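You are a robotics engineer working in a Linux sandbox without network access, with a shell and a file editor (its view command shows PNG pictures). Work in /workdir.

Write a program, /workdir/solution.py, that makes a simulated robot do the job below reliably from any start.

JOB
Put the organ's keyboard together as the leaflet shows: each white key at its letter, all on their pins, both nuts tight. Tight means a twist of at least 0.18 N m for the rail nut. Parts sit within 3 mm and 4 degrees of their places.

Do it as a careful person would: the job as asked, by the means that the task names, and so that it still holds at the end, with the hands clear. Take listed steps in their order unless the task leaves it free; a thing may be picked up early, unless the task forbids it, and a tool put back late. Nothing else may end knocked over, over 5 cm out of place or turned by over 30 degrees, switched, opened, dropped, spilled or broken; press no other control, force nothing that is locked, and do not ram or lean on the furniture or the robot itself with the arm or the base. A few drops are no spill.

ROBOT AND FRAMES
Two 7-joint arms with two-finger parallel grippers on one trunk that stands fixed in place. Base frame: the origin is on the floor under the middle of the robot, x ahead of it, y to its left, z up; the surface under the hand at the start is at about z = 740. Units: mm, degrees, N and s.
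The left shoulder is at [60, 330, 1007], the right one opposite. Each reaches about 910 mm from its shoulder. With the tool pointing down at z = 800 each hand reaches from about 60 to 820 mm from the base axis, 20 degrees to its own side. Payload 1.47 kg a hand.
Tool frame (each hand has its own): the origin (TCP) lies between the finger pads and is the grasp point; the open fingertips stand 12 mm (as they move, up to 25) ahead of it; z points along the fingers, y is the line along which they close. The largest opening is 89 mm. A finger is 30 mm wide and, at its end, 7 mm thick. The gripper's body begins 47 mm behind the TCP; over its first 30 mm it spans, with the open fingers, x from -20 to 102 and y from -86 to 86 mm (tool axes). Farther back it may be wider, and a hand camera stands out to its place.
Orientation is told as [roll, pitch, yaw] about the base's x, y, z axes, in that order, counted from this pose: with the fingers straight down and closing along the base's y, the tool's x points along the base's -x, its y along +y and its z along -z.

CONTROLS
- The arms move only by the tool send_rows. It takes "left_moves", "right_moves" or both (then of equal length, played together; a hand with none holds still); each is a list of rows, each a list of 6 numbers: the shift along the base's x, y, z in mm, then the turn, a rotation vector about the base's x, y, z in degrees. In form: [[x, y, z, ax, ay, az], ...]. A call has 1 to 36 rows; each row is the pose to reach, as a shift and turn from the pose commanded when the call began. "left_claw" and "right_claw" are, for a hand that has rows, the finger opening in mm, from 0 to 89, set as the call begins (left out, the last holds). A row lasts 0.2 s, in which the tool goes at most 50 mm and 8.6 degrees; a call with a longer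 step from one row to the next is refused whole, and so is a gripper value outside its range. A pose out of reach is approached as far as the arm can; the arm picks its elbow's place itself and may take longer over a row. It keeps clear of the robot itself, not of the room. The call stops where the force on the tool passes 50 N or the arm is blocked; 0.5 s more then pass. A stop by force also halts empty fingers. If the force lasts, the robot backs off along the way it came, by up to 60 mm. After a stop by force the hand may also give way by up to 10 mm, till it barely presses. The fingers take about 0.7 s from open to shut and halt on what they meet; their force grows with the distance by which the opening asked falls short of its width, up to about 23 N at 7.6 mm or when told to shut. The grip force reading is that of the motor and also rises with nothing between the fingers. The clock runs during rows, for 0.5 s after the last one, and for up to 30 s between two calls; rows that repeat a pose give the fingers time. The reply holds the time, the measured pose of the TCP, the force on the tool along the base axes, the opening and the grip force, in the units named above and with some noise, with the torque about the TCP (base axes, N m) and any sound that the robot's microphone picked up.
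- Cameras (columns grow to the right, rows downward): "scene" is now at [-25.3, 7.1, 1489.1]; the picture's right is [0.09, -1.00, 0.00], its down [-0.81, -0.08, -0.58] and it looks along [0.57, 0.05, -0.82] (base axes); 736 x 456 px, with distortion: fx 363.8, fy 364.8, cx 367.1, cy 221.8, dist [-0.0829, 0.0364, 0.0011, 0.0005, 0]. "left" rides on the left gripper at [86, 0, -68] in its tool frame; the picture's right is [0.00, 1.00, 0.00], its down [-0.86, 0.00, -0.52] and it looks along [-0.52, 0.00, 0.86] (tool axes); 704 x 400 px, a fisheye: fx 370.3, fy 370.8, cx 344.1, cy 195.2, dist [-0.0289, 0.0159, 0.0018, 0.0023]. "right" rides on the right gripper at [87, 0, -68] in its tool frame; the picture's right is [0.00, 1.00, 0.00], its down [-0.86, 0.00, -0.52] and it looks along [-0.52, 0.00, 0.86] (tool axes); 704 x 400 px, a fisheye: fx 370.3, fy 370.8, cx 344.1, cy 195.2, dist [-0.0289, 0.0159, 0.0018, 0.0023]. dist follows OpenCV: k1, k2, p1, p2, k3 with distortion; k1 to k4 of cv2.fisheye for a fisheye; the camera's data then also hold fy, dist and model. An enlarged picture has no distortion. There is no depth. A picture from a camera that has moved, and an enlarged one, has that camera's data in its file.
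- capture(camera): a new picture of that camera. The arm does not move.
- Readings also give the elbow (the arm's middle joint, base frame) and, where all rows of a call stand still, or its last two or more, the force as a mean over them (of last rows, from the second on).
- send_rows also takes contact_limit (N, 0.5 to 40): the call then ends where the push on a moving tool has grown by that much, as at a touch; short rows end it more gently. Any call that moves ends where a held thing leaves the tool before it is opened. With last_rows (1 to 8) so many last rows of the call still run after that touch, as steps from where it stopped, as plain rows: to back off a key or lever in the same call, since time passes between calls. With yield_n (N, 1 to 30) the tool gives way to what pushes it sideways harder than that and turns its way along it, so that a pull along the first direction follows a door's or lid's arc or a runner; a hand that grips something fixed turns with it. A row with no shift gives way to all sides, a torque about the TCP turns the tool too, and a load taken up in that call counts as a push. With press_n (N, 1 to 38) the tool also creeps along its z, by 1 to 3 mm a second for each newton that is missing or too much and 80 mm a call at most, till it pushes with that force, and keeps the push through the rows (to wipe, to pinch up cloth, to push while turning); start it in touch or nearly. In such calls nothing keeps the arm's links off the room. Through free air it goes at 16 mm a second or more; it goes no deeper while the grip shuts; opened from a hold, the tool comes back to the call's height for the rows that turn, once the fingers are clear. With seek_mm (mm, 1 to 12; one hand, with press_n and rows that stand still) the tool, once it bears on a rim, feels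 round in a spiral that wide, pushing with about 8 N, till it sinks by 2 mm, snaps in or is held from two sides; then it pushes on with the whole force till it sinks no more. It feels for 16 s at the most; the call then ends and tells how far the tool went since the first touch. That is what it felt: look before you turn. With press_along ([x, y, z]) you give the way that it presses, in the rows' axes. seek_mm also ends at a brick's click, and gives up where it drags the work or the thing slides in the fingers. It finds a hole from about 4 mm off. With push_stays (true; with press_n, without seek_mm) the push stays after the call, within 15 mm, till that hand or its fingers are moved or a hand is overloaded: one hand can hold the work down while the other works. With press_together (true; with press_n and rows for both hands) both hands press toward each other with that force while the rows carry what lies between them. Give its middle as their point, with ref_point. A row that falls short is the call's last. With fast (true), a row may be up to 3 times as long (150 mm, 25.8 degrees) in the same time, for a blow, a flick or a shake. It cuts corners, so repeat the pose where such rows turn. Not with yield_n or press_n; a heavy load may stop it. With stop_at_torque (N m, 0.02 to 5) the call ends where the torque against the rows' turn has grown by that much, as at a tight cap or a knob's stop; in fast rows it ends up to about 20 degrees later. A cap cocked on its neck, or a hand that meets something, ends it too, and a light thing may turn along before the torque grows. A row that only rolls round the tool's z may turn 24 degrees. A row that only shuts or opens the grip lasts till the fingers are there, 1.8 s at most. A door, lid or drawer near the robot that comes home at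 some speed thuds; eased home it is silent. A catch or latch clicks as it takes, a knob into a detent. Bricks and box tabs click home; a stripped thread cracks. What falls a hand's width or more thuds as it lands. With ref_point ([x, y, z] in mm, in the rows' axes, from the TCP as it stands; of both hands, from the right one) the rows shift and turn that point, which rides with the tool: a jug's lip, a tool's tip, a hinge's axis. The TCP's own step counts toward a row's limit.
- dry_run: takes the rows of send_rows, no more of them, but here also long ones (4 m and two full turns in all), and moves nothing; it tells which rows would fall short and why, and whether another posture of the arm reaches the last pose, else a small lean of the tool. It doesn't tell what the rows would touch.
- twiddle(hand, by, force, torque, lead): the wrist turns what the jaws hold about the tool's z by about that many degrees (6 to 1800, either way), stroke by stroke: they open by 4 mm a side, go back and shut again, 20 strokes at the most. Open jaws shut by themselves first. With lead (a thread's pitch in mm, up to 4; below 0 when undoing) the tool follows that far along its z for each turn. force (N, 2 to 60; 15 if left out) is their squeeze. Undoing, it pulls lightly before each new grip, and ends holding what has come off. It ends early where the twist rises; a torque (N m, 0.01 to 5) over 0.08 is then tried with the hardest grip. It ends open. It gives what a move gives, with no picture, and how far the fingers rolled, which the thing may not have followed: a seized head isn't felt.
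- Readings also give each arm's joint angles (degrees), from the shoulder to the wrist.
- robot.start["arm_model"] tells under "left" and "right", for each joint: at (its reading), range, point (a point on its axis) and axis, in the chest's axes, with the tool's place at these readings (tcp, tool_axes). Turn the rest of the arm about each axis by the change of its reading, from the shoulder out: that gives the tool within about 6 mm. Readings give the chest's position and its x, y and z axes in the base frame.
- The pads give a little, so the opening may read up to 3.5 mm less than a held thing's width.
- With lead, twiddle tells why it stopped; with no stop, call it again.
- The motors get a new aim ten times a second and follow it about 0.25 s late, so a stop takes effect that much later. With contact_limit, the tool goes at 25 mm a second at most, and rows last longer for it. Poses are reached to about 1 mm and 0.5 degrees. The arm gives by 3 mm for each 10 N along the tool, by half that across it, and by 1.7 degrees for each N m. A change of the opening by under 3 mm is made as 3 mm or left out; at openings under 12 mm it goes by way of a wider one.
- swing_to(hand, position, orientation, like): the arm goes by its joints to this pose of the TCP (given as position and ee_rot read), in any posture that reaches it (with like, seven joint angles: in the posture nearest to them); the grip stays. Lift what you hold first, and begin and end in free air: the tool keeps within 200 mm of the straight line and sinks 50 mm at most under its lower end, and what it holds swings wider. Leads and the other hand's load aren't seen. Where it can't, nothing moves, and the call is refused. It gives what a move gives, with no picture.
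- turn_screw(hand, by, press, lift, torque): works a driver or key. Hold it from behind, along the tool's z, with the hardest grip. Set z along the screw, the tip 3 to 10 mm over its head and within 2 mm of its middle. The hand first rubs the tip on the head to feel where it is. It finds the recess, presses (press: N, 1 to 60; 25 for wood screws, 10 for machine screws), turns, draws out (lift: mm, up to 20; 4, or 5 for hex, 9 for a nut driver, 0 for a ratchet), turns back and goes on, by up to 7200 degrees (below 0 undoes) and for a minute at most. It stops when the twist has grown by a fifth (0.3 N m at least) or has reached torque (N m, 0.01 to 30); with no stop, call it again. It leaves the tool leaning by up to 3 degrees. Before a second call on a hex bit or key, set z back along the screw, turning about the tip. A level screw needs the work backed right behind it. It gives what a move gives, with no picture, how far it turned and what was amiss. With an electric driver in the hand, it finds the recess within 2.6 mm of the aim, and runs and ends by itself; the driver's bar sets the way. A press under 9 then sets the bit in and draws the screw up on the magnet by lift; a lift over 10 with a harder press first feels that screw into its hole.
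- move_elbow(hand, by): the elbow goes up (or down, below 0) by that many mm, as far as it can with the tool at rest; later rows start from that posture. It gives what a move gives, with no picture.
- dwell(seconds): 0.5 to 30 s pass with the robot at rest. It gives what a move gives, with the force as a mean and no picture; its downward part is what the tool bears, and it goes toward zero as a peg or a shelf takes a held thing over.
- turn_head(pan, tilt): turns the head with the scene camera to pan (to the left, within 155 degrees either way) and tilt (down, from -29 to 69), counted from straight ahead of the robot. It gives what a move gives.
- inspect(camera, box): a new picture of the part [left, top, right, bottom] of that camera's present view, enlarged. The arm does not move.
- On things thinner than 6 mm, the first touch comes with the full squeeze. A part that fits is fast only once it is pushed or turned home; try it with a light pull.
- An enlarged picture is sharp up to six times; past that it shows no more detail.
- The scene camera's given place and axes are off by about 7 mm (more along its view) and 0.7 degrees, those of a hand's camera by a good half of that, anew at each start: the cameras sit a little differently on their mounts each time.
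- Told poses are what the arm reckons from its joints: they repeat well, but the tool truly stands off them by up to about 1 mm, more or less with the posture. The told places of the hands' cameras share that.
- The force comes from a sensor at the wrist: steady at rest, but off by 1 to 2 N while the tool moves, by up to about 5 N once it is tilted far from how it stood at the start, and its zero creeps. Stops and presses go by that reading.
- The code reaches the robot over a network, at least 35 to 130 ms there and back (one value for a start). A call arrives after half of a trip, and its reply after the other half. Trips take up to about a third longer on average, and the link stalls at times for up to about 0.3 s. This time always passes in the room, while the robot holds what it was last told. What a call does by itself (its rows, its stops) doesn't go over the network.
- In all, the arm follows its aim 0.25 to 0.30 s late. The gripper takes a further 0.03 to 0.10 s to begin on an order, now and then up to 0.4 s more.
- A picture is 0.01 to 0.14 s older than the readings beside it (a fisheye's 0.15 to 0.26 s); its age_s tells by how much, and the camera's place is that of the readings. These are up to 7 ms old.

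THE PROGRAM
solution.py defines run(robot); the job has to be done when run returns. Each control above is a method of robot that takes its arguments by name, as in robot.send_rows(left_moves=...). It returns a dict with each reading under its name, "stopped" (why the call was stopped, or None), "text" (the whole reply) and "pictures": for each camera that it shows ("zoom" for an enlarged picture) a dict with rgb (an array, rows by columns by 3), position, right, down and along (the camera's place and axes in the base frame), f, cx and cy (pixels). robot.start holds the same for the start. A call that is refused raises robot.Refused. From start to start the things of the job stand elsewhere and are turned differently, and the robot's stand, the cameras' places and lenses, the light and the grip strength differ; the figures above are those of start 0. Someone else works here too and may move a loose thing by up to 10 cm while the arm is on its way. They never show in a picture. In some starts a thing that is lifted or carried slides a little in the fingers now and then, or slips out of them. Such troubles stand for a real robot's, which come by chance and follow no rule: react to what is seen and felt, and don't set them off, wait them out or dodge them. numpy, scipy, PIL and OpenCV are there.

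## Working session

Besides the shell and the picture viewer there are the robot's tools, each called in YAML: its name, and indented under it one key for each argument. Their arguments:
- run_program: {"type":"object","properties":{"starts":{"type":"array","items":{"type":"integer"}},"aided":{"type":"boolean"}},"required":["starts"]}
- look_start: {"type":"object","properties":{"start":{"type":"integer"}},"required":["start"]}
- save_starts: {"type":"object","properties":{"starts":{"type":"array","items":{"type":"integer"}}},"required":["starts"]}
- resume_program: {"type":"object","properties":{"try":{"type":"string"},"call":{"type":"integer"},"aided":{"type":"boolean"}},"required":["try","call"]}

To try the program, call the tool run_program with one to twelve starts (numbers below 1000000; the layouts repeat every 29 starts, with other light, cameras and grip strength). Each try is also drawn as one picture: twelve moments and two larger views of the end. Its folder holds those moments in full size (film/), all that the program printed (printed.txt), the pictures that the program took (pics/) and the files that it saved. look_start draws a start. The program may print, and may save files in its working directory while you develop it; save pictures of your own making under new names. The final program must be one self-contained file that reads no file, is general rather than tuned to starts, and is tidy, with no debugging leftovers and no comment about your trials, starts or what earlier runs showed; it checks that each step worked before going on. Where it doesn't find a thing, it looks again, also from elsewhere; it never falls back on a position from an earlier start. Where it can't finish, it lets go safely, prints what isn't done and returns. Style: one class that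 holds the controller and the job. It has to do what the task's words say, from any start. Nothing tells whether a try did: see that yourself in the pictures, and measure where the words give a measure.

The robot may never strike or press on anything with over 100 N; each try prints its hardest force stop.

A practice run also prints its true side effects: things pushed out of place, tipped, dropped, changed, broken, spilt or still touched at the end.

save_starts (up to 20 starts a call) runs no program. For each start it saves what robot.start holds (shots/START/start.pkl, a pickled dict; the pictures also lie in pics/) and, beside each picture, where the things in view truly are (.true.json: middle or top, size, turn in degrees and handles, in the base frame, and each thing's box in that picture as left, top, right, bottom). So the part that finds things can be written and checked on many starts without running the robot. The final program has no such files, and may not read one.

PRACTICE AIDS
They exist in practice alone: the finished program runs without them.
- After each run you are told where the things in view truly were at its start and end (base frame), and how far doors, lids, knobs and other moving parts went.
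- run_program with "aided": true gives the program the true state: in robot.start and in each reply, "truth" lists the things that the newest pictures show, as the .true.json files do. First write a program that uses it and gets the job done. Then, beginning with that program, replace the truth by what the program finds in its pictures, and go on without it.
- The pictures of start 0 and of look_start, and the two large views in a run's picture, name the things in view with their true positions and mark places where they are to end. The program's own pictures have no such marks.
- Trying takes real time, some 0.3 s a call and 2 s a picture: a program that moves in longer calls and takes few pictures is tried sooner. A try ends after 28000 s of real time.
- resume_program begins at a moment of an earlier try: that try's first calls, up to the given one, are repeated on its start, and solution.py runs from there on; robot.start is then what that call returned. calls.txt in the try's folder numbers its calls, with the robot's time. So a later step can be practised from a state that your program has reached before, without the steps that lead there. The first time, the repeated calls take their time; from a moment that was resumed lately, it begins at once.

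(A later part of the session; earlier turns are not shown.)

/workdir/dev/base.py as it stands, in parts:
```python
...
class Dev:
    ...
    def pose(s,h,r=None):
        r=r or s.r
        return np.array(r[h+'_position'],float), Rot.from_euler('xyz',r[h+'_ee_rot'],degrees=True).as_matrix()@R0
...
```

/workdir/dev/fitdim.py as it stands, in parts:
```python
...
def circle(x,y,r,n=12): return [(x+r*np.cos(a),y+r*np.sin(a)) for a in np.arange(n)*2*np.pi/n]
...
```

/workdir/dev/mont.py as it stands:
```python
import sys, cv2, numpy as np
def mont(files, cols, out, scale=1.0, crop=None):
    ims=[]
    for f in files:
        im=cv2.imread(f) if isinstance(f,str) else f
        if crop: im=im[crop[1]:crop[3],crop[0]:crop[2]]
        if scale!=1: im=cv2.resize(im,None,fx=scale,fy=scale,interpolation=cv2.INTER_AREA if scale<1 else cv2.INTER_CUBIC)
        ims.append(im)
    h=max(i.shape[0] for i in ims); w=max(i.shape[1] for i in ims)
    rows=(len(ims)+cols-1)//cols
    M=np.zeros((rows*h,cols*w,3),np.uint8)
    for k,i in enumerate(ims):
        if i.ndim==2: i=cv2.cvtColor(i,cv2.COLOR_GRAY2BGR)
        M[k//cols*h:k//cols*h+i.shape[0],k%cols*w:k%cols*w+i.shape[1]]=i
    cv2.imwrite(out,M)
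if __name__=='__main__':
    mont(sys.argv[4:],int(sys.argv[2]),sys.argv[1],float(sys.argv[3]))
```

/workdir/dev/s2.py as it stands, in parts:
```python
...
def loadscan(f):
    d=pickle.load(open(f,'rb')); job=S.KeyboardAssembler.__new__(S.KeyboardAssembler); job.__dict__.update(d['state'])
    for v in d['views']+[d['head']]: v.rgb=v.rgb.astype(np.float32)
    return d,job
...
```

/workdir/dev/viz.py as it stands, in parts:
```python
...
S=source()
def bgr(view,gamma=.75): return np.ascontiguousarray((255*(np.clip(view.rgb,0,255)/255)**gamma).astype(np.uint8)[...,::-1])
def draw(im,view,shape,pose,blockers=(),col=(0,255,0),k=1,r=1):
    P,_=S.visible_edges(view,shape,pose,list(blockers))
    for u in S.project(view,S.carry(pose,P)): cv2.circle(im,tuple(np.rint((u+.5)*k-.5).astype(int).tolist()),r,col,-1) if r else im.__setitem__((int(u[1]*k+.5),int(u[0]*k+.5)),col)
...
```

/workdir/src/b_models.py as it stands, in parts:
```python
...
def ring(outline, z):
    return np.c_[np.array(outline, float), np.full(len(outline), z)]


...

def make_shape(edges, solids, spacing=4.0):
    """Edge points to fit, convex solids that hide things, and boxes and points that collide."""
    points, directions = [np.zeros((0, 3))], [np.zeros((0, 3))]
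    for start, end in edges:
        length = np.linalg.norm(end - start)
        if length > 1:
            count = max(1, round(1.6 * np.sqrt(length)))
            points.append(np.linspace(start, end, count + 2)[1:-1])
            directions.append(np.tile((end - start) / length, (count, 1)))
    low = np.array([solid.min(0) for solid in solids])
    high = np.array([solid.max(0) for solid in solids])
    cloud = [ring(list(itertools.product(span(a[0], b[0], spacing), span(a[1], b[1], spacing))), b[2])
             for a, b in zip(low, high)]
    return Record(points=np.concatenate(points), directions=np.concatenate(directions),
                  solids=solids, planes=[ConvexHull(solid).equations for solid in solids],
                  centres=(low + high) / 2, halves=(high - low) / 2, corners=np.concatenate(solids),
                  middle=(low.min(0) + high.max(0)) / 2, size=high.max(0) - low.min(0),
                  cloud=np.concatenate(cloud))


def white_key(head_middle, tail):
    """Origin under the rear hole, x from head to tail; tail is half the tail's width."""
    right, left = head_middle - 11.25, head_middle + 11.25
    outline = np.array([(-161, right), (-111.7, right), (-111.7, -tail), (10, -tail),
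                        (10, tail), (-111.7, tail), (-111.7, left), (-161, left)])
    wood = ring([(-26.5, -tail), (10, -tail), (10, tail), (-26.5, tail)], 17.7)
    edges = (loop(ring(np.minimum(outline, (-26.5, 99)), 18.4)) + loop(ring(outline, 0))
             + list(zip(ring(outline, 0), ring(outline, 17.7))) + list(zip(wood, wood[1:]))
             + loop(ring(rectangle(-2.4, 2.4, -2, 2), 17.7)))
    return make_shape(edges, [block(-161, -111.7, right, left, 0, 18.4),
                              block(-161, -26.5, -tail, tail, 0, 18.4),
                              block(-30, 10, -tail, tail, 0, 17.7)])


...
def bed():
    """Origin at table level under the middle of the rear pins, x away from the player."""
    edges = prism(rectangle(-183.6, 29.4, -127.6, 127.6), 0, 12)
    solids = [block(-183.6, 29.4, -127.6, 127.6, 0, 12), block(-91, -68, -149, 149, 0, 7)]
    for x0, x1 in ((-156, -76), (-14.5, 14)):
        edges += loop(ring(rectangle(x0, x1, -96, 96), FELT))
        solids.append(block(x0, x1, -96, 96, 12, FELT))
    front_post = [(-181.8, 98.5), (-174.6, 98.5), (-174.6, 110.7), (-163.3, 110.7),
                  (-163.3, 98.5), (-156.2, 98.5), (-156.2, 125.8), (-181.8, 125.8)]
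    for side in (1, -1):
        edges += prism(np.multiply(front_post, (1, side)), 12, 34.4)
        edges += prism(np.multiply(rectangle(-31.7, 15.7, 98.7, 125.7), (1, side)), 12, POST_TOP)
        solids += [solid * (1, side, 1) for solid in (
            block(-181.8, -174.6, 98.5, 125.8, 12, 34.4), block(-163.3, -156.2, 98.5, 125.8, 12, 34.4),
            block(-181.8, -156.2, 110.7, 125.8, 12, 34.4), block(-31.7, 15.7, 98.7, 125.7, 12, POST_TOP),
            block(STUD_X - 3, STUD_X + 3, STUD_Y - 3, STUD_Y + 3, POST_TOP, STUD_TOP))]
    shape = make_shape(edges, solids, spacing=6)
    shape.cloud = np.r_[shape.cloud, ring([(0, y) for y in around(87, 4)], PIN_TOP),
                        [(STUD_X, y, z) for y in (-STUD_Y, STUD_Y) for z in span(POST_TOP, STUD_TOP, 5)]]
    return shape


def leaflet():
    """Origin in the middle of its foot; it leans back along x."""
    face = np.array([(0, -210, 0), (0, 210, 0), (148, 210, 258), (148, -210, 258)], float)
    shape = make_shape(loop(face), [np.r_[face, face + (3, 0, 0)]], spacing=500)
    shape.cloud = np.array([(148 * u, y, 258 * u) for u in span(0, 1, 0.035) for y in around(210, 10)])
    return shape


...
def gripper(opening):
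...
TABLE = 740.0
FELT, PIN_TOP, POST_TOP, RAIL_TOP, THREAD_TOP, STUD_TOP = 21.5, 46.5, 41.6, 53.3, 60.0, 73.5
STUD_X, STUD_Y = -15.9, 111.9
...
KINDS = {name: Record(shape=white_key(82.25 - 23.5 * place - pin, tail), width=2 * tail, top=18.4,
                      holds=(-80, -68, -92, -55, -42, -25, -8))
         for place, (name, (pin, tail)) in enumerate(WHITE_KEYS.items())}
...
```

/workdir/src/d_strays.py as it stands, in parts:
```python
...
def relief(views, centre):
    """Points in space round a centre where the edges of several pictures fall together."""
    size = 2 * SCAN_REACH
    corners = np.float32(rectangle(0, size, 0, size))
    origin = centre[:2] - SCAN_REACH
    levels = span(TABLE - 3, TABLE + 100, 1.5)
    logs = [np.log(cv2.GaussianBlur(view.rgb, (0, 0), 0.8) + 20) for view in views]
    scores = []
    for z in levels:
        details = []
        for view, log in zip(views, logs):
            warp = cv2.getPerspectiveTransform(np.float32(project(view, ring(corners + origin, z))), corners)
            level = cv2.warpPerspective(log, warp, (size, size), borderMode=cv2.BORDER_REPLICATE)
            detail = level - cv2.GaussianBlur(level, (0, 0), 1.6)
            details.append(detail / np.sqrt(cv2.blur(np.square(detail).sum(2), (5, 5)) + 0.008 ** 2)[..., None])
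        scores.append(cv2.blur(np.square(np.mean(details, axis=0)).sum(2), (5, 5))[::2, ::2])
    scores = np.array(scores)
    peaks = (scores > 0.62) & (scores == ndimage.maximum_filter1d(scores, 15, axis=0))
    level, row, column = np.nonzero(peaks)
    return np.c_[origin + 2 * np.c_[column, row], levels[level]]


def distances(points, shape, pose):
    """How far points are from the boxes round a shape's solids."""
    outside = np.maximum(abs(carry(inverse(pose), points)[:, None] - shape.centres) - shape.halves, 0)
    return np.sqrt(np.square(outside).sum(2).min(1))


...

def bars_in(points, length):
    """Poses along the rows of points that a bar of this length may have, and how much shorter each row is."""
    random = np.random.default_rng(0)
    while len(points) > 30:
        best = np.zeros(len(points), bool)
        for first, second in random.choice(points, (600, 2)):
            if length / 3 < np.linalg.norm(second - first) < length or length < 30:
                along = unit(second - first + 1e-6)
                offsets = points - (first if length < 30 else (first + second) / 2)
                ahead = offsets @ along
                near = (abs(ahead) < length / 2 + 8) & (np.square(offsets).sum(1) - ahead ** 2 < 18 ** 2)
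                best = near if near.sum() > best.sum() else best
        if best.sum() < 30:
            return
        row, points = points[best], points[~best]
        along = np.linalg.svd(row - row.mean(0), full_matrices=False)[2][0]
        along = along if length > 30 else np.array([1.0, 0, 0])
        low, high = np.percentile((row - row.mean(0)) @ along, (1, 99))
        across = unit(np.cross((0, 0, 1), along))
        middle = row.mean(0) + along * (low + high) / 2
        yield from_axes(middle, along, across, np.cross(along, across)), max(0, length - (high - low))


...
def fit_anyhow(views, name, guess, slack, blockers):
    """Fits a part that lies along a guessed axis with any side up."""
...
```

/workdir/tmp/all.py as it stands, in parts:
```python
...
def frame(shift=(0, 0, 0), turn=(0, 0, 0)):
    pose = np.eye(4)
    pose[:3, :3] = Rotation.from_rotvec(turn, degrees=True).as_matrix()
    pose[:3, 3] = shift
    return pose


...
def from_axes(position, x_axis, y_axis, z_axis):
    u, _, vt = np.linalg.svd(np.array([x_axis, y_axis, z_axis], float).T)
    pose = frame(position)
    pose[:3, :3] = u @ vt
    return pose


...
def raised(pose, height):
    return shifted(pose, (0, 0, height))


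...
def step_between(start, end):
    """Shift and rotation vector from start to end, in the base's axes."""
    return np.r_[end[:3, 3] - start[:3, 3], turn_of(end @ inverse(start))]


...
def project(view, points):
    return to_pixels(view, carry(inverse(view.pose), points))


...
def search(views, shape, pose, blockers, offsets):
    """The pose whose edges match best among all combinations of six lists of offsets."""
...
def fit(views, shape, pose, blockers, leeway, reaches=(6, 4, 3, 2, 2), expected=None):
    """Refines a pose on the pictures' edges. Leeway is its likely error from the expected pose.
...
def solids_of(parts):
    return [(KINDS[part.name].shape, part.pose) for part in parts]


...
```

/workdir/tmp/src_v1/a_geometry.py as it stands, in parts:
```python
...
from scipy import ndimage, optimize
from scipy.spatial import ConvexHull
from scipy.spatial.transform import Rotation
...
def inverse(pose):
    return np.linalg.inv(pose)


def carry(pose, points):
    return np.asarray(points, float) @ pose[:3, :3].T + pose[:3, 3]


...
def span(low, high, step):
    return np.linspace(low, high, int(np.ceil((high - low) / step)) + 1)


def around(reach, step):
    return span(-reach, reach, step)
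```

View /workdir/tmp/m.png

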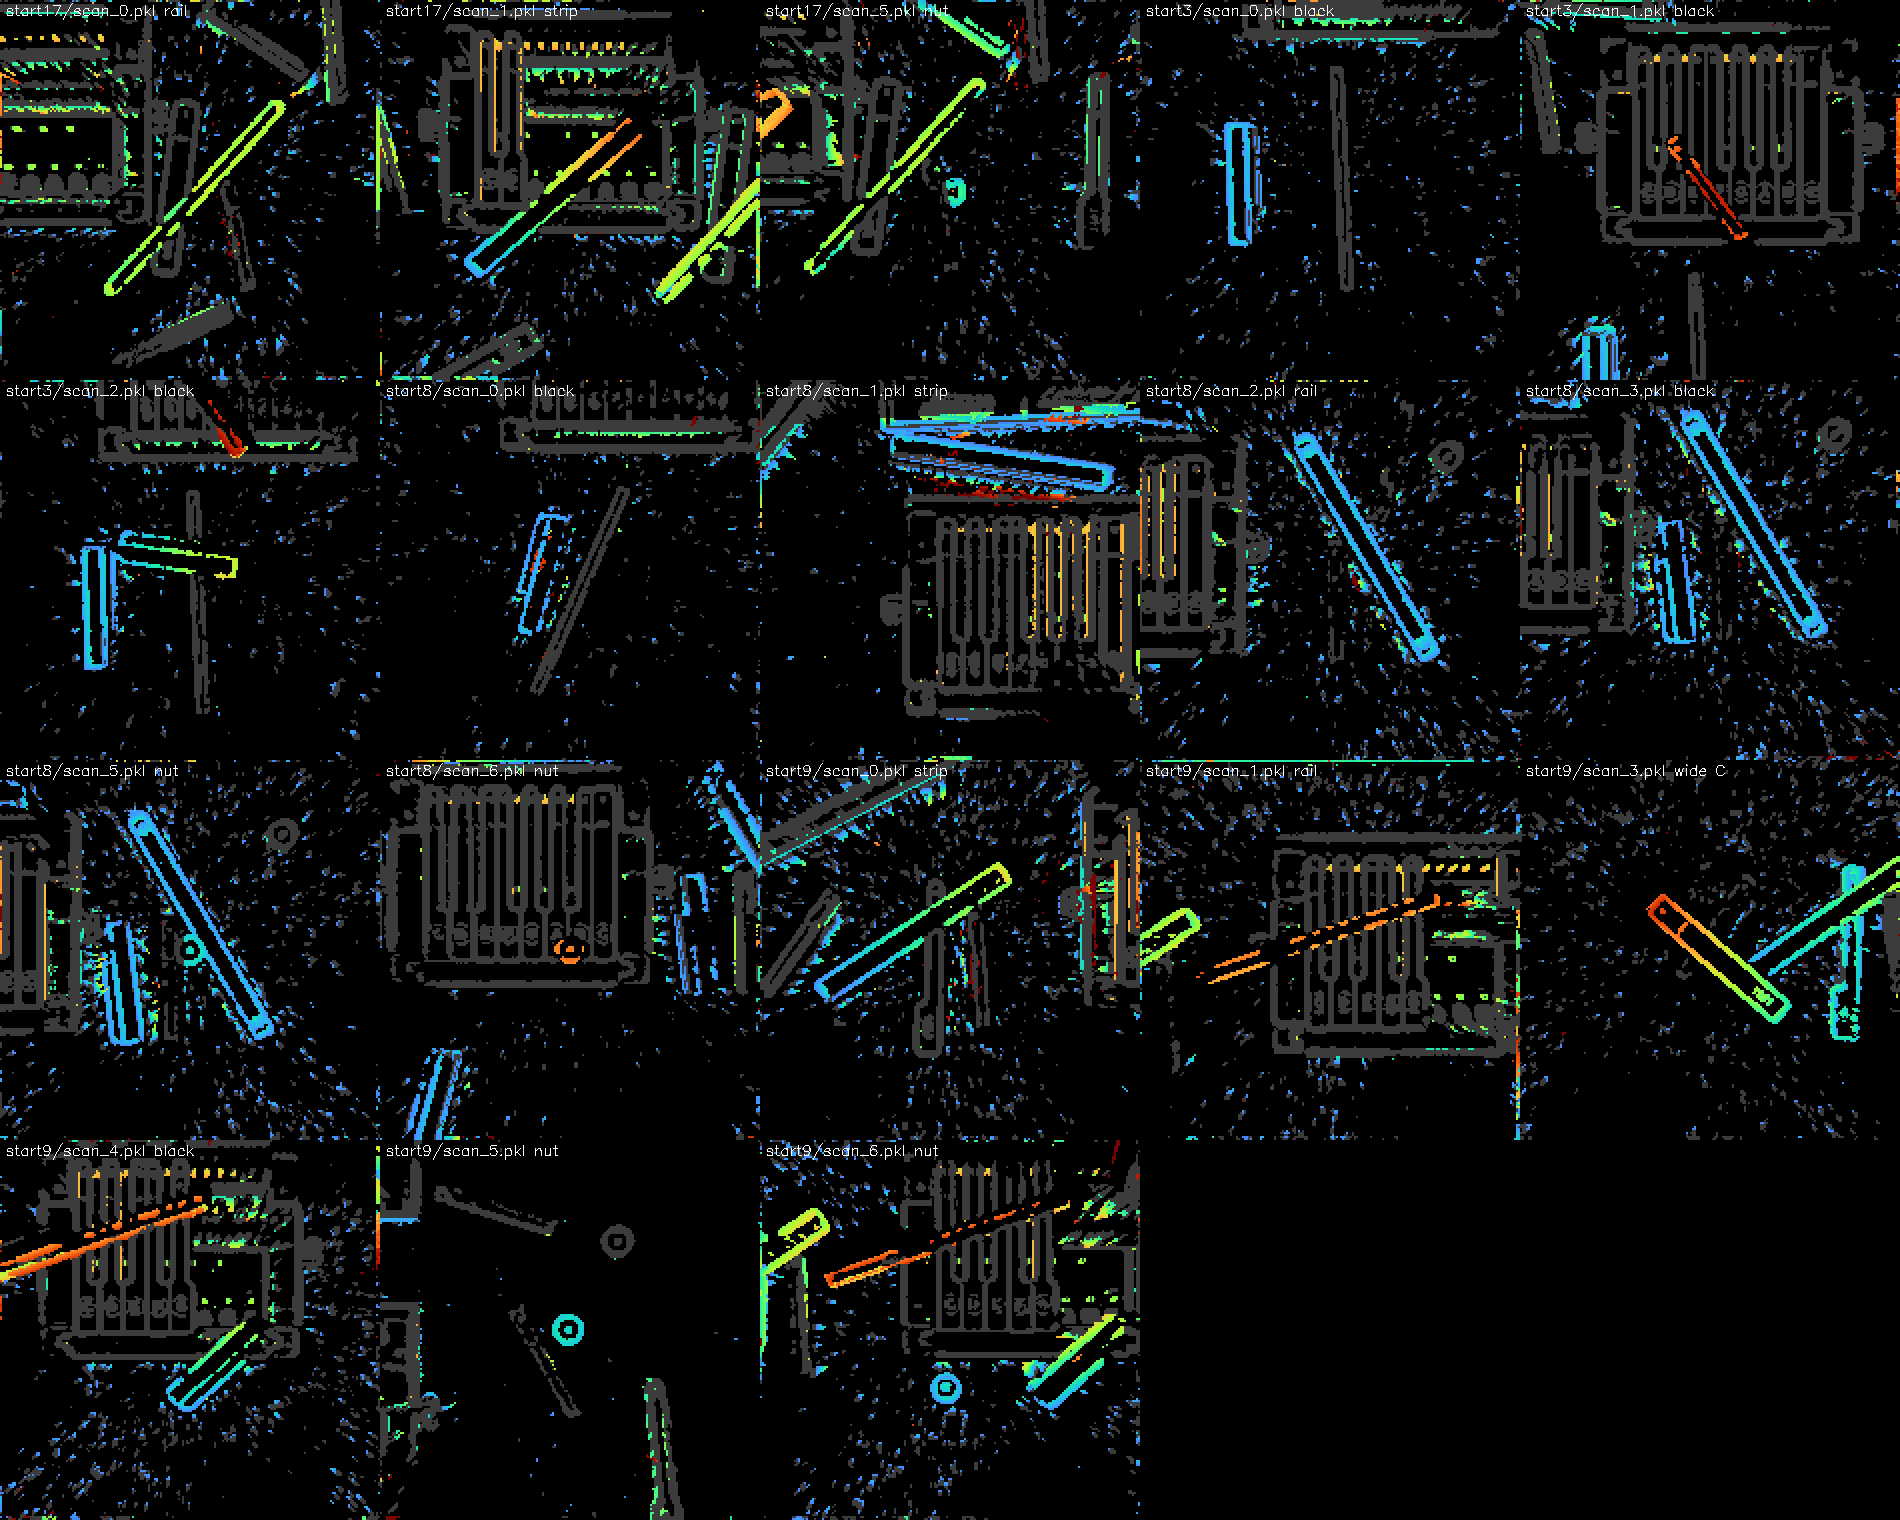

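```bash
cd /workdir; python3 - <<'EOF'
p='src/b_models.py'; s=open(p).read()
a=s.index('def make_shape('); b=s.index('def white_key(')
s=s[:a]+'''def skin(low, high, spacing):
    """Points all over a box, each with the outward direction of its face."""
    rows = []
    for axis, side in itertools.product(range(3), (-1, 1)):
        ranges = [span(a, b, spacing) for a, b in zip(low, high)]
        ranges[axis] = [(low if side < 0 else high)[axis]]
        rows += [(*point, *side * np.eye(3)[axis]) for point in itertools.product(*ranges)]
    return np.array(rows)


def upward(points):
    return np.c_[points, np.tile((0, 0, 1), (len(points), 1))]


def make_shape(edges, solids, spacing=4.0):
    """Edge points to fit, convex solids that hide things, and boxes and skin points that collide."""
    points, directions = [np.zeros((0, 3))], [np.zeros((0, 3))]
    for start, end in edges:
        length = np.linalg.norm(end - start)
        if length > 1:
            count = max(1, round(1.6 * np.sqrt(length)))
            points.append(np.linspace(start, end, count + 2)[1:-1])
            directions.append(np.tile((end - start) / length, (count, 1)))
    low = np.array([solid.min(0) for solid in solids])
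    high = np.array([solid.max(0) for solid in solids])
    return Record(points=np.concatenate(points), directions=np.concatenate(directions),
                  solids=solids, planes=[ConvexHull(solid).equations for solid in solids],
                  centres=(low + high) / 2, halves=(high - low) / 2, corners=np.concatenate(solids),
                  middle=(low.min(0) + high.max(0)) / 2, size=high.max(0) - low.min(0),
                  skin=np.concatenate([skin(a, b, spacing) for a, b in zip(low, high)]))


def top_side(shape, pose):
    """Points on those faces of a thing that look up."""
    return carry(pose, shape.skin[shape.skin[:, 3:] @ pose[2, :3] > 0.3, :3])


def distances(points, shape, pose):
    """How far points are from the boxes round a thing's solids."""
    outside = np.maximum(abs(carry(inverse(pose), points)[:, None] - shape.centres) - shape.halves, 0)
    return np.sqrt(np.square(outside).sum(2).min(1))


'''+s[b:]
s=s.replace("""    shape.cloud = np.r_[shape.cloud, ring([(0, y) for y in around(87, 4)], PIN_TOP),
                        [(STUD_X, y, z) for y in (-STUD_Y, STUD_Y) for z in span(POST_TOP, STUD_TOP, 5)]]
""","""    pins = [ring([(x, y) for y in around(87, 4)], z) for x, z in ((0, PIN_TOP), (-90, 32), (-128, 32))]
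    studs = [(STUD_X, y, z) for y in (-STUD_Y, STUD_Y) for z in span(POST_TOP, STUD_TOP, 5)]
    shape.skin = np.r_[shape.skin, upward(np.concatenate([*pins, studs]))]
""")
s=s.replace("    shape.cloud = np.array([(148 * u, y, 258 * u) for u in span(0, 1, 0.035) for y in around(210, 10)])","    shape.skin = upward([(148 * u, y, 258 * u) for u in span(0, 1, 0.035) for y in around(210, 10)])")
open(p,'w').write(s)
p='src/d_strays.py'; s=open(p).read()
a=s.index('def distances('); b=s.index('def bars_in(')
s=s[:a]+'''def standing_out(points, known):
    """The points that are higher than the table and than all known points round them."""
    nearby = KDTree(known[:, :2]).query_ball_point(points[:, :2], 9)
    return points[points[:, 2] > [known[each, 2].max(initial=TABLE) + 4 for each in nearby]]


'''+s[b:]
s=s.replace("0.008 ** 2","0.015 ** 2")
open(p,'w').write(s)
p='src/a_geometry.py'; s=open(p).read(); s=s.replace('import ConvexHull','import ConvexHull, KDTree'); open(p,'w').write(s)
EOF
cd dev; cat > s4.py <<'EOF'
from s2 import loadscan
from viz import *
import os
ims=[]
files=sorted(glob.glob('/workdir/runs/022_*/scan_*.pkl'))
found={}
for f in files:
    d,job=loadscan(f); t=time.time(); run=f[14:].split('/')[0]; views=d['views'][1:]+d['views'][:1]; views=views[:int(sys.argv[1])]
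    for v in views: v.hands=[(S.gripper(89),v.tool)]
    P=S.relief(views,d['centre']); parts=job.fitted+job.loose+found.setdefault(run,[]); known=[(S.BED,job.bed),(S.LEAFLET,job.leaflet)]+S.solids_of(parts)
    U=S.standing_out(P,np.concatenate([S.top_side(*k) for k in known])); t1=time.time()-t
    name=d['name']; shape=S.KINDS[name].shape; res=[]
    for k,(g,slack) in zip(range(3),S.bars_in(U,shape.size[0])):
        fits=S.fit_anyhow(views,name,g,slack,known); res.append(fits)
        if fits[0].merit>.6: break
    best=max(res,key=lambda r:r[0].merit); b=best[0]; found[run].append(b)
    up=lambda x: np.round(x.pose[2,:3],1).tolist()
    other=next((x for x in best if x.pose[2,:3]@b.pose[2,:3]<.9),b)
    print(f[18:],name,len(U),[round(float(r[0].merit),2) for r in res],'mid',S.carry(b.pose,shape.middle).round(),'up',up(b),'| next',round(other.merit,2),up(other),f'{t1:.0f}s {time.time()-t:.0f}s')
    v=views[0]; im=bgr(v)
    for u in S.project(v,U).astype(int): cv2.circle(im,tuple(u.tolist()),0,(0,0,255))
    im=cv2.resize(im,None,fx=1.3,fy=1.3); draw(im,v,shape,b.pose,known,k=1.3); u=(S.project(v,S.carry(b.pose,shape.middle))*1.3).astype(int).clip(190,725)
    ims.append(im[u[1]-190:u[1]+190,u[0]-190:u[0]+190])
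mont(ims,5,'/workdir/tmp/m.png')
EOF
python3 s4.py 4
```

```text
start17/scan_0.pkl rail 1367 [0.79] mid [ 581. -176.  766.] up [0.0, 1.0, -0.0] | next 0.41 [0.0, 0.1, 1.0] 3s 8s
start17/scan_1.pkl strip 1910 [0.23, 0.16, 0.35] mid [405. 136. 760.] up [-0.1, 0.9, -0.5] | next 0.32 [-0.0, 1.0, -0.0] 3s 14s
start17/scan_5.pkl nut 1074 [0.24, 0.26, 0.24] mid [ 706. -268.  761.] up [-0.6, 0.1, 0.8] | next 0.25 [0.1, 0.0, 1.0] 3s 18s
start3/scan_0.pkl black 683 [0.82] mid [408. 178. 745.] up [0.0, -1.0, 0.0] | next 0.6 [0.0, 1.0, -0.0] 3s 16s
start3/scan_1.pkl black 655 [0.77] mid [609.  72. 794.] up [0.0, -0.0, 1.0] | next 0.65 [-0.0, 0.0, -1.0] 3s 17s
start3/scan_2.pkl black 394 [0.69] mid [460. 100. 763.] up [0.3, -1.0, 0.1] | next 0.55 [-0.3, 1.0, 0.0] 3s 17s
start8/scan_0.pkl black 434 [0.65] mid [431. 241. 744.] up [0.0, 1.0, 0.0] | next 0.48 [-0.0, -1.0, 0.0] 4s 16s
start8/scan_1.pkl strip 3409 [0.49, 0.62] mid [808. 183. 743.] up [-0.0, 1.0, 0.1] | next 0.4 [-0.0, 0.9, -0.5] 3s 9s
start8/scan_2.pkl rail 1371 [0.89] mid [ 661. -103.  745.] up [-0.0, 0.0, 1.0] | next 0.48 [-0.0, 0.3, -0.9] 3s 6s
start8/scan_3.pkl black 868 [0.74] mid [604. -23. 745.] up [-0.0, -1.0, 0.0] | next 0.59 [0.0, 1.0, 0.0] 3s 16s
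start8/scan_5.pkl nut 447 [0.79] mid [636. -93. 749.] up [-0.0, -0.0, 1.0] | next 0.48 [0.0, -0.0, -1.0] 3s 8s
start8/scan_6.pkl nut 281 [0.75] mid [591. 100. 787.] up [0.0, 0.0, 1.0] | next 0.43 [-0.0, 0.0, -1.0] 3s 8s
start9/scan_0.pkl strip 1300 [0.74] mid [630. 401. 760.] up [0.1, 1.0, 0.0] | next 0.38 [0.1, 0.6, 0.8] 3s 6s
start9/scan_1.pkl rail 889 [0.48, 0.47, 0.24] mid [672. 177. 782.] up [0.1, 1.0, -0.0] | next 0.36 [0.0, 0.5, -0.8] 2s 13s
start9/scan_3.pkl wide C 1051 [0.75] mid [590. 514. 774.] up [0.2, 0.0, 1.0] | next 0.73 [0.2, -0.0, -1.0] 2s 20s
start9/scan_4.pkl black 948 [0.35, 0.73] mid [691. 123. 782.] up [-0.0, -0.0, -1.0] | next 0.43 [0.0, -0.9, -0.5] 3s 29s
start9/scan_5.pkl nut 612 [0.72] mid [ 746. -182.  750.] up [-0.0, 0.0, 1.0] | next 0.46 [0.0, 0.0, -1.0] 3s 8s
start9/scan_6.pkl nut 1111 [0.7] mid [523. 186. 749.] up [0.0, -0.0, -1.0] | next 0.56 [-0.1, 0.1, 1.0] 3s 7s
```

View /workdir/tmp/m.png

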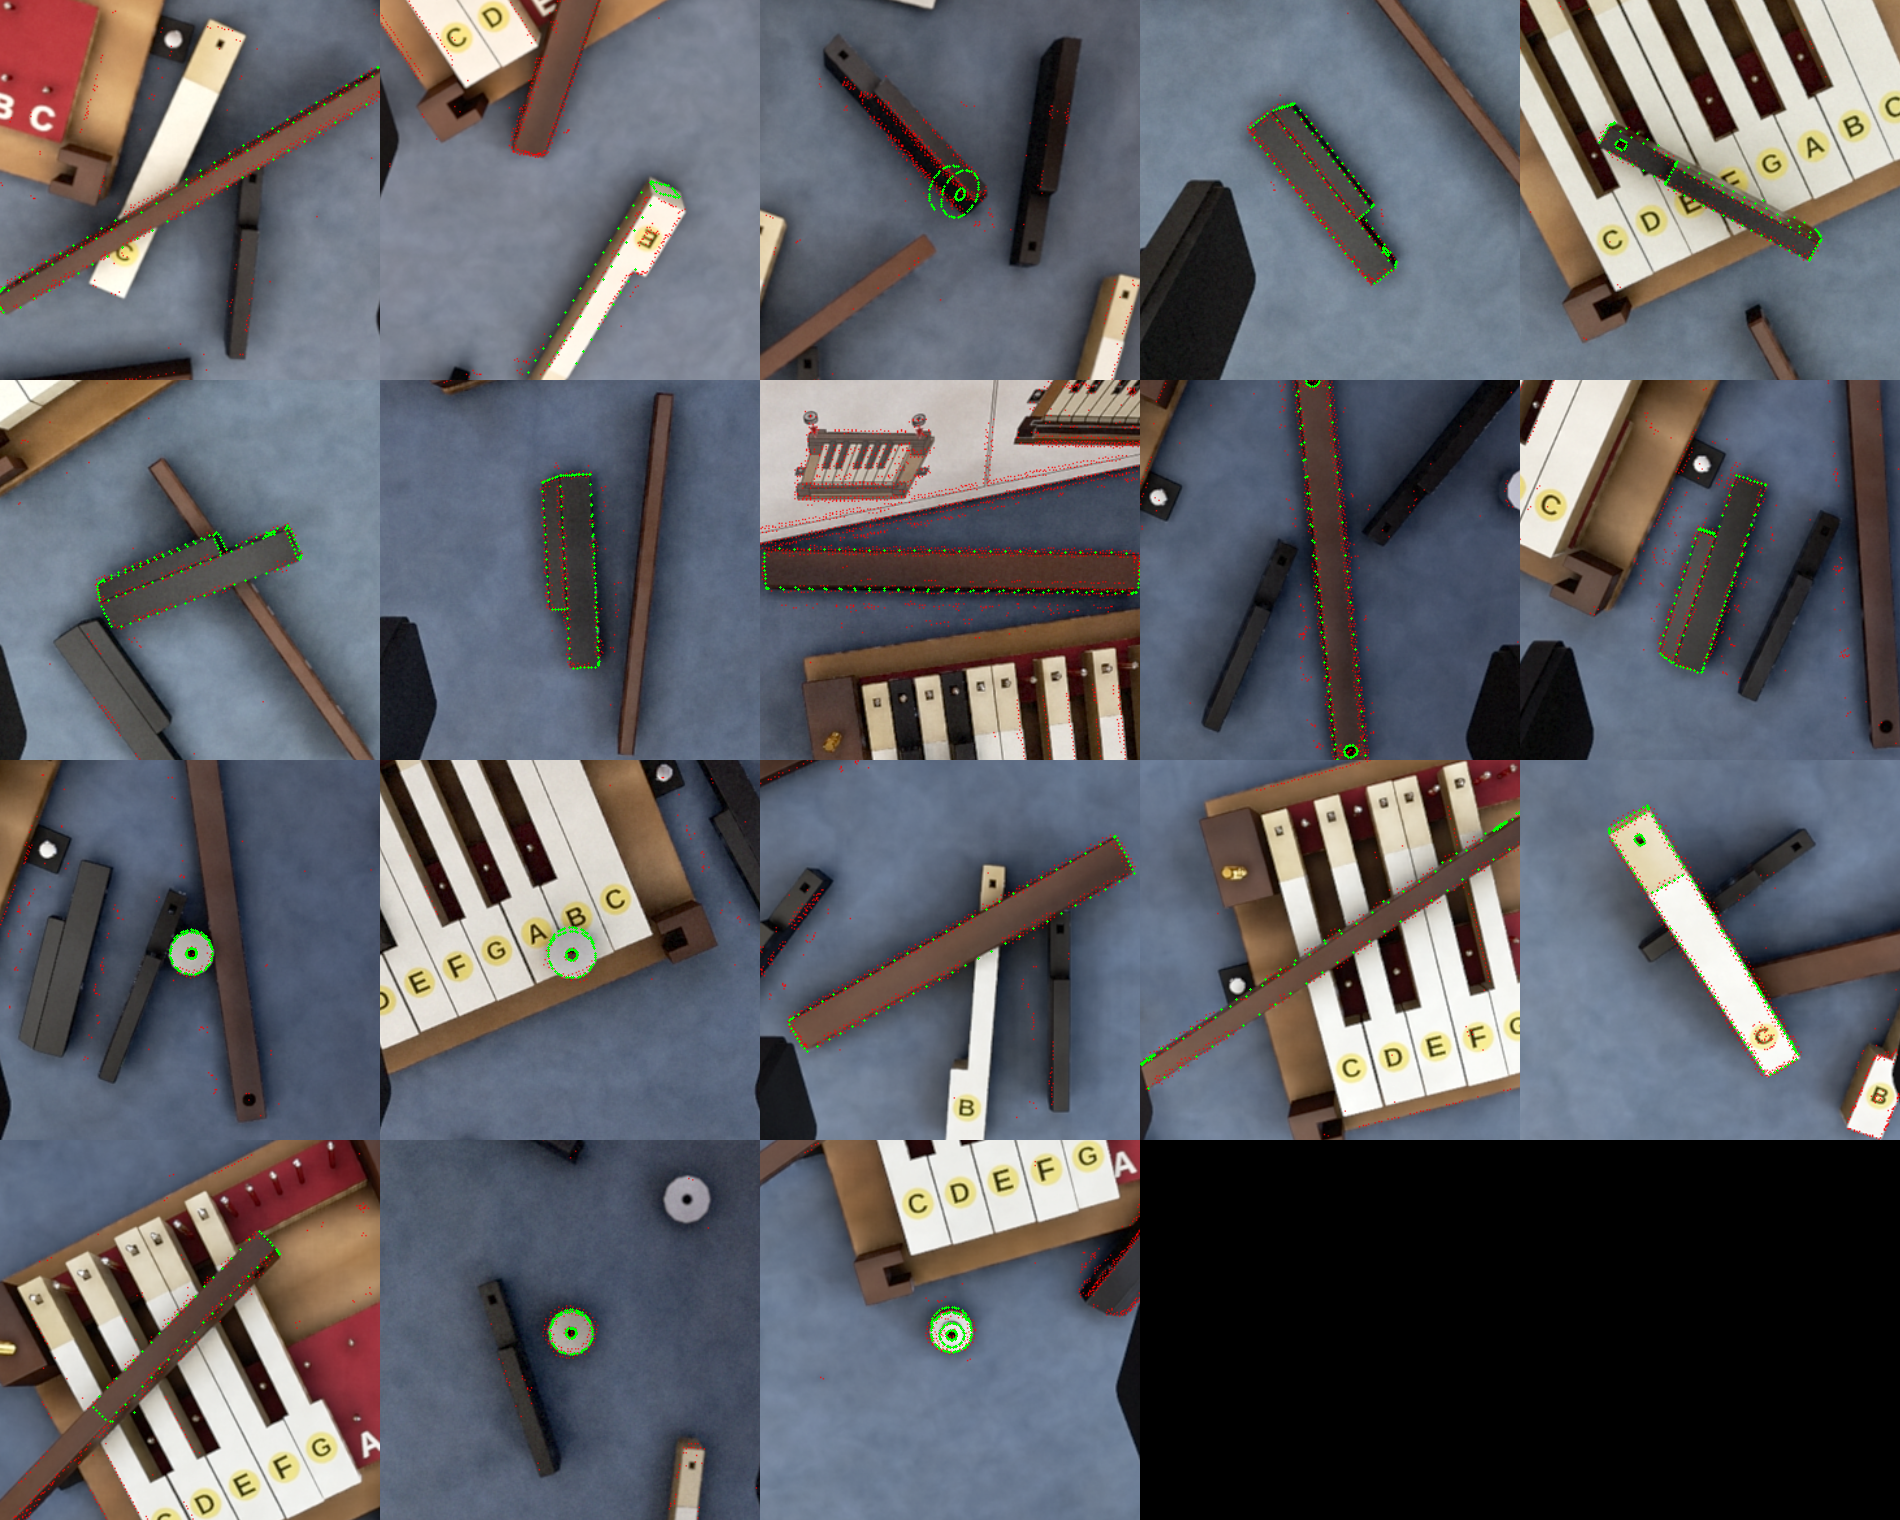

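```bash
cd /workdir/dev; cat > s5.py <<'EOF'
from s2 import loadscan
from viz import *
for f in ('022_start8/scan_1','022_start9/scan_1','022_start17/scan_1'):
    d,job=loadscan(f'/workdir/runs/{f}.pkl'); views=d['views'][1:]
    for v in views: v.hands=[(S.gripper(89),v.tool)]
    P=S.relief(views,d['centre']+(90,0,0)); L=S.carry(S.inverse(job.leaflet),P); L=L[(L[:,0]>-25)&(L[:,2]>3)&(abs(L[:,1])<200)]
    print(f,S.step_between(np.eye(4),job.leaflet))
    for z in range(5,100,15):
        m=(L[:,2]>z)&(L[:,2]<z+15); e=L[m,0]-L[m,2]*148/258
        if m.sum()>30: print(' z',z,m.sum(),np.percentile(e,(10,50,90)),np.polyfit(L[m,1],e,1))
known=[(S.BED,job.bed),(S.LEAFLET,job.leaflet)]+S.solids_of(job.fitted+job.loose); print([(p.name,p.pose[:3,3].round()) for p in job.loose])
P=S.relief(views,d['centre']); U=S.standing_out(P,np.concatenate([S.top_side(*k) for k in known]))
for k,(g,s) in zip(range(5),S.bars_in(U,220)): print(g[:3,3],g[:3,0],s)
EOF
python3 s5.py
```

```text
022_start8/scan_1 [872.44  86.68 739.45   0.35   0.82   3.78]
 z 5 546 [-27.9  -22.85 -17.38] [ -0.02 -19.2 ]
 z 20 342 [-27.03 -22.55   4.43] [ -0.08 -11.39]
 z 35 258 [-27.82 -23.95 -19.61] [ -0.05 -16.96]
 z 50 193 [-29.43 -24.21  48.23] [  0.23 -27.71]
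 z 80 229 [-53.11   8.19  49.24] [-0.16  5.75]
 z 95 58 [-65.81   9.12  37.9 ] [  0.18 -13.54]
022_start9/scan_1 [867.04 181.14 740.95   0.46  -0.71  -0.37]
 z 5 476 [-16.4   -3.95   4.79] [-0.03 -1.36]
 z 20 159 [-8.37 -3.83  0.44] [-0.1   4.33]
 z 35 56 [-6.2  -1.06 20.03] [-0.05  4.66]
 z 80 40 [-13.86   7.17  17.83] [-2.61 54.55]
 z 95 77 [-48.83 -18.65   2.89] [ -0.13 -22.18]
022_start17/scan_1 [814.3  -28.34 742.4   -0.17  -0.61  -1.91]
 z 5 406 [-15.92  -3.44  18.33] [ 0.08 -7.32]
 z 20 193 [-9.35 -3.94  1.42] [-0.   -3.81]
 z 35 69 [-15.99  -6.6   24.67] [-0.12  4.14]
 z 50 74 [-47.35 -22.06   4.3 ] [ -0.04 -25.41]
[('G', array([699., 567., 739.])), ('A', array([ 673., -379.,  739.])), ('E', array([375., 180., 738.])), ('F', array([ 726., -426.,  740.])), ('B', array([677., 269., 739.])), ('wide C', array([ 667., -168.,  739.])), ('black', array([343., 310., 739.])), ('black', array([ 766., -195.,  739.])), ('black', array([ 597., -208.,  740.])), ('black', array([ 687., -320.,  740.])), ('black', array([676., 201., 740.])), ('nut', array([ 907., -297.,  740.])), ('nut', array([ 862., -451.,  740.]))]
[ 546.94 -141.2   771.31] [ 0.74 -0.67  0.03] 65.82438020096188
[586.74  18.98 771.99] [ 0.63 -0.74  0.22] 0
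[693.05  65.32 785.14] [-0.97  0.24  0.02] 25.478547884521475
[424.03 101.01 762.84] [ 0.34 -0.94 -0.02] 78.7439374552078
[ 588.16 -177.92  761.98] [0.99 0.17 0.02] 47.39591471293744
```

```bash
cd /workdir/dev; f=$(ls ../runs/022_start17/pics/*.json | tail -12 | head -1); cat $f | tr -d ' \n' | cut -c1-600; echo; cat > s6.py <<'EOF'
from s2 import loadscan
from viz import *
for f in ('022_start17/scan_1','022_start8/scan_1','022_start8/scan_6','022_start3/scan_1'):
    d,job=loadscan(f'/workdir/runs/{f}.pkl'); views=d['views']; print(f,d['hand'],S.step_between(np.eye(4),job.mount[d['hand']]))
    for v in views:
        v.hands=[(S.gripper(89),v.tool)]; bl=S.solids_of(job.fitted)
        r=S.fit([v],S.BED,job.bed,bl,(5,5,5,.01,.01,1),(6,4,3,2,2)); print('  ',v.pose[:3,3],S.step_between(job.bed,r.pose),round(r.support,2))
d,job=loadscan('/workdir/runs/022_start8/scan_1.pkl'); h=d['head']; h.hands=(); im=bgr(h); draw(im,h,S.LEAFLET,job.leaflet,r=2); a=im[0:600,600:1500]
d,job=loadscan('/workdir/runs/022_start17/scan_1.pkl'); views=d['views'][1:]
g=S.from_axes((586.7,19,772),(.63,-.74,.22),(.76,.65,0),np.cross((.63,-.74,.22),(.76,.65,0)))
for v in views: v.hands=[(S.gripper(89),v.tool)]
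fits=S.fit_anyhow(views,'strip',g,0,[(S.BED,job.bed)]+S.solids_of(job.fitted)); print([round(x.merit,2) for x in fits])
ims=[]
for v in views:
    im=bgr(v); draw(im,v,S.KINDS['strip'].shape,fits[0].pose); ims.append(im[150:600,220:520])
mont([a,np.hstack(ims)],1,'/workdir/tmp/m.png')
EOF
python3 s6.py
```

```text
{"position":[579.0,-227.4,1050.2],"right":[0.1977,-0.9803,0.0021],"down":[-0.9747,-0.1963,0.1064],"along":[-0.1039,-0.0231,-0.9943],"f":390.1,"cx":352.0,"cy":352.2,"age_s":0.178}

022_start17/scan_1 left [-0.69 -5.2   6.1  -0.52  0.16  0.07]
   [ 609.44   -5.07 1043.18] [-0.16 -1.05 -0.38  0.   -0.   -0.33] 0.81
   [ 647.97  -28.21 1043.17] [ 0.53 -0.22 -0.12  0.   -0.   -0.19] 0.82
   [ 633.17   33.49 1043.07] [ 0.31 -0.93 -0.34  0.   -0.   -0.23] 0.82
   [ 571.37   18.49 1042.97] [ 0.18 -0.81 -0.46  0.   -0.   -0.2 ] 0.82
   [ 586.17  -43.01 1043.17] [ 0.29 -0.79 -0.05 -0.   -0.   -0.19] 0.78
022_start8/scan_1 left [-1.37 -2.48 -5.09  0.06 -0.07  0.05]
   [ 713.84  235.01 1055.  ] [-0.21  0.96 -0.75  0.   -0.    0.02] 0.77
   [ 758.07  228.32 1054.1 ] [ 0.07  1.05 -0.58  0.    0.   -0.  ] 0.8
   [ 720.57  279.32 1054.6 ] [-0.28  0.86 -0.43  0.   -0.    0.05] 0.86
   [ 668.9   241.78 1054.88] [-0.19  0.74 -0.96  0.   -0.    0.07] 0.77
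   [ 707.08  190.56 1054.59] [ 0.1   1.48 -0.42  0.   -0.    0.08] 0.75
022_start8/scan_6 left [-1.37 -2.48 -5.09  0.06 -0.07  0.05]
   [ 604.04   98.38 1054.18] [ 0.67  0.74 -0.95 -0.   -0.    0.07] 0.78
   [ 645.74   80.38 1054.58] [ 0.45  0.64 -0.21 -0.   -0.    0.06] 0.78
   [ 621.74  139.68 1054.48] [ 0.05  0.86 -0.21 -0.   -0.    0.04] 0.84
   [ 562.29  115.97 1054.38] [-0.19  0.96 -0.62  0.    0.    0.05] 0.82
   [ 585.64   56.48 1054.18] [ 0.04  0.42 -0.68 -0.   -0.    0.04] 0.74
022_start3/scan_1 left [-1.59  1.5   5.53  0.17  0.07  0.11]
   [ 616.36   68.06 1044.8 ] [ 0.38  0.14 -0.1   0.   -0.    0.1 ] 0.82
   [ 656.96   48.36 1044.6 ] [ 0.17  0.02  0.05  0.   -0.    0.09] 0.84
   [ 635.86  108.56 1044.9 ] [ 0.19  0.18 -0.52  0.   -0.    0.02] 0.78
   [ 576.16   86.66 1045.2 ] [ 0.15  0.04 -0.    0.   -0.    0.06] 0.79
   [ 597.86   27.26 1044.8 ] [ 0.14  0.01 -0.21  0.   -0.    0.07] 0.8
[np.float64(0.45), np.float64(0.31), np.float64(0.28), np.float64(0.12), np.float64(0.08), np.float64(0.07)]
```

View /workdir/tmp/m.png

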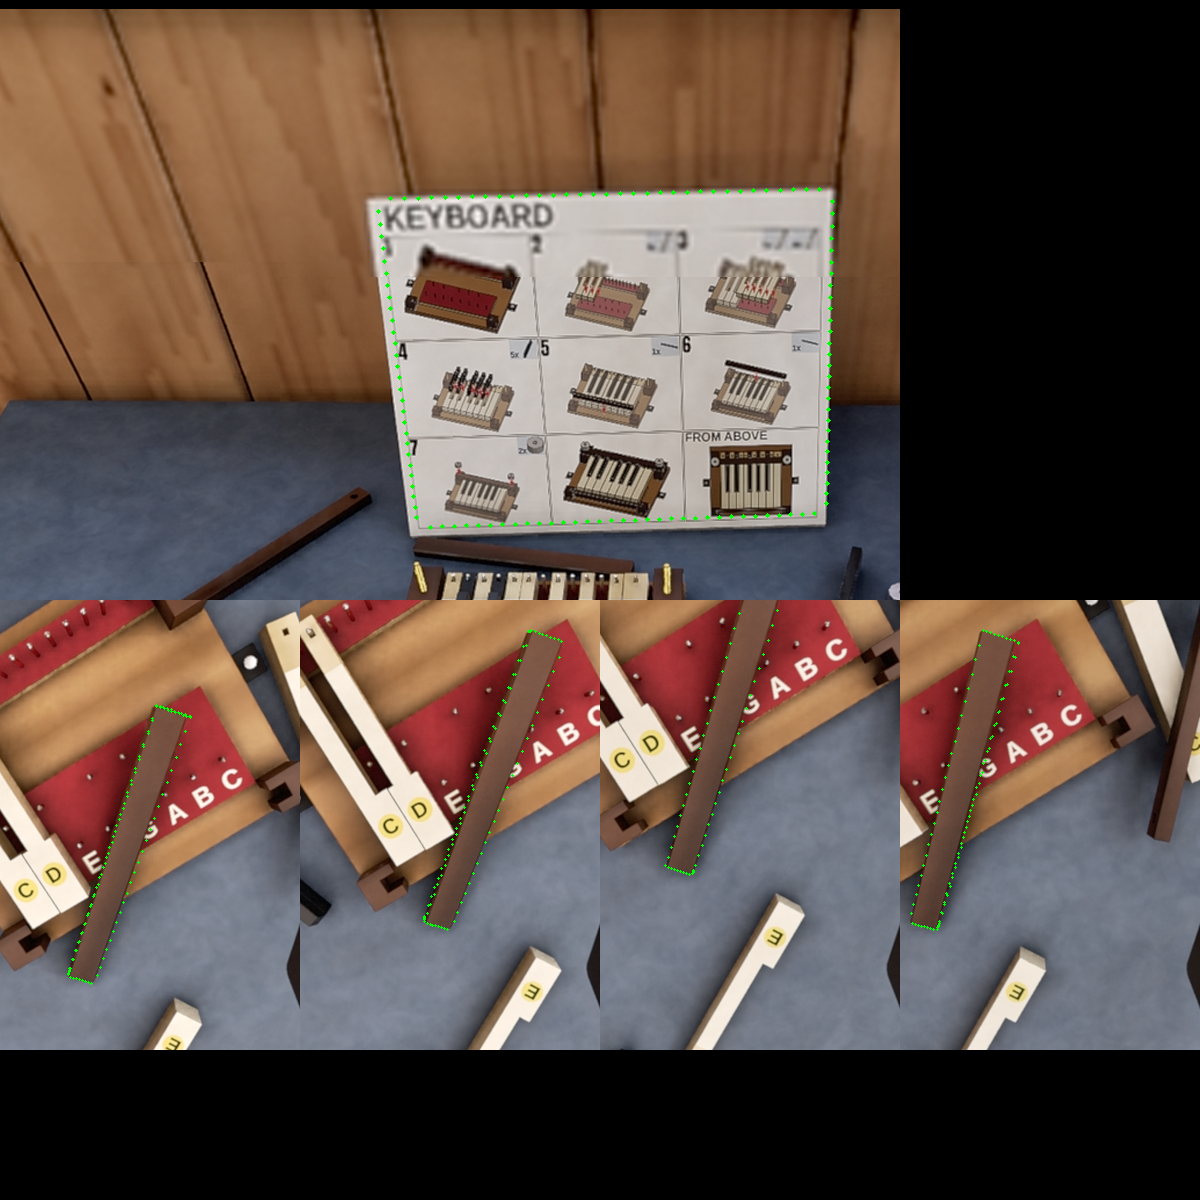

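```bash
cd /workdir/dev; cat > s7.py <<'EOF'
from s2 import loadscan
from viz import *
d,job=loadscan('/workdir/runs/022_start17/scan_1.pkl'); views=d['views'][1:]
g=S.from_axes((586.7,19,772),(.63,-.74,.22),(.76,.65,0),np.cross((.63,-.74,.22),(.76,.65,0)))
for v in views: v.hands=[(S.gripper(89),v.tool)]
sh=S.KINDS['strip'].shape; bl=[(S.BED,job.bed)]+S.solids_of(job.fitted); A=S.around; Z=S.STILL
for roll in (60,90,120):
    p0=S.raised(g,-4)@S.frame(turn=(roll,0,0))@S.frame(-sh.middle)
    p=S.search(views[:3],sh,p0,bl,(Z,A(10.5,1.5),A(10.5,1.5),Z,A(4.5,1.5),A(4.5,1.5)))
    p2=S.search(views[:3],sh,p,bl,(A(12,1),A(2,1),A(2,1),Z,Z,Z))
    r=S.fit(views,sh,p2,bl,(4,4,4,8,8,8),(4,3,3,2,2))
    for q in (p0,p,p2,r.pose): print(roll,S.carry(q,sh.middle),q[:3,0],q[2,:3],S.carry(q,sh.corners)[:,2].min().round(1))
    print(r.support)
EOF
python3 s7.py
```

```text
60 [586.7  19.  768. ] [ 0.63 -0.74  0.22] [0.22 0.84 0.49] 734.1
60 [584.12  16.86 768.2 ] [ 0.64 -0.73  0.24] [0.24 0.84 0.49] 731.9
60 [587.17  13.93 767.84] [ 0.64 -0.73  0.24] [0.24 0.84 0.49] 731.6
60 [587.05  14.05 768.31] [ 0.64 -0.73  0.24] [0.24 0.88 0.42] 733.4
0.4819362914230101
90 [586.7  19.  768. ] [ 0.63 -0.74  0.22] [ 0.22  0.98 -0.  ] 738.8
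90 [586.2   17.27 763.61] [ 0.63 -0.74  0.22] [ 0.22  0.98 -0.  ] 734.4
90 [588.45  14.64 766.44] [ 0.63 -0.74  0.22] [ 0.22  0.98 -0.  ] 737.3
90 [588.28  15.26 768.63] [ 0.63 -0.74  0.21] [ 0.21  0.98 -0.02] 740.3
0.4518224244096187
120 [586.7  19.  768. ] [ 0.63 -0.74  0.22] [ 0.22  0.84 -0.49] 734.1
120 [587.58  19.97 768.73] [ 0.63 -0.73  0.26] [ 0.26  0.84 -0.48] 731.1
120 [589.53  18.29 770.82] [ 0.63 -0.73  0.26] [ 0.26  0.84 -0.48] 733.2
120 [589.91  17.09 769.63] [ 0.64 -0.73  0.24] [ 0.24  0.87 -0.42] 734.1
0.4812990456085669
```

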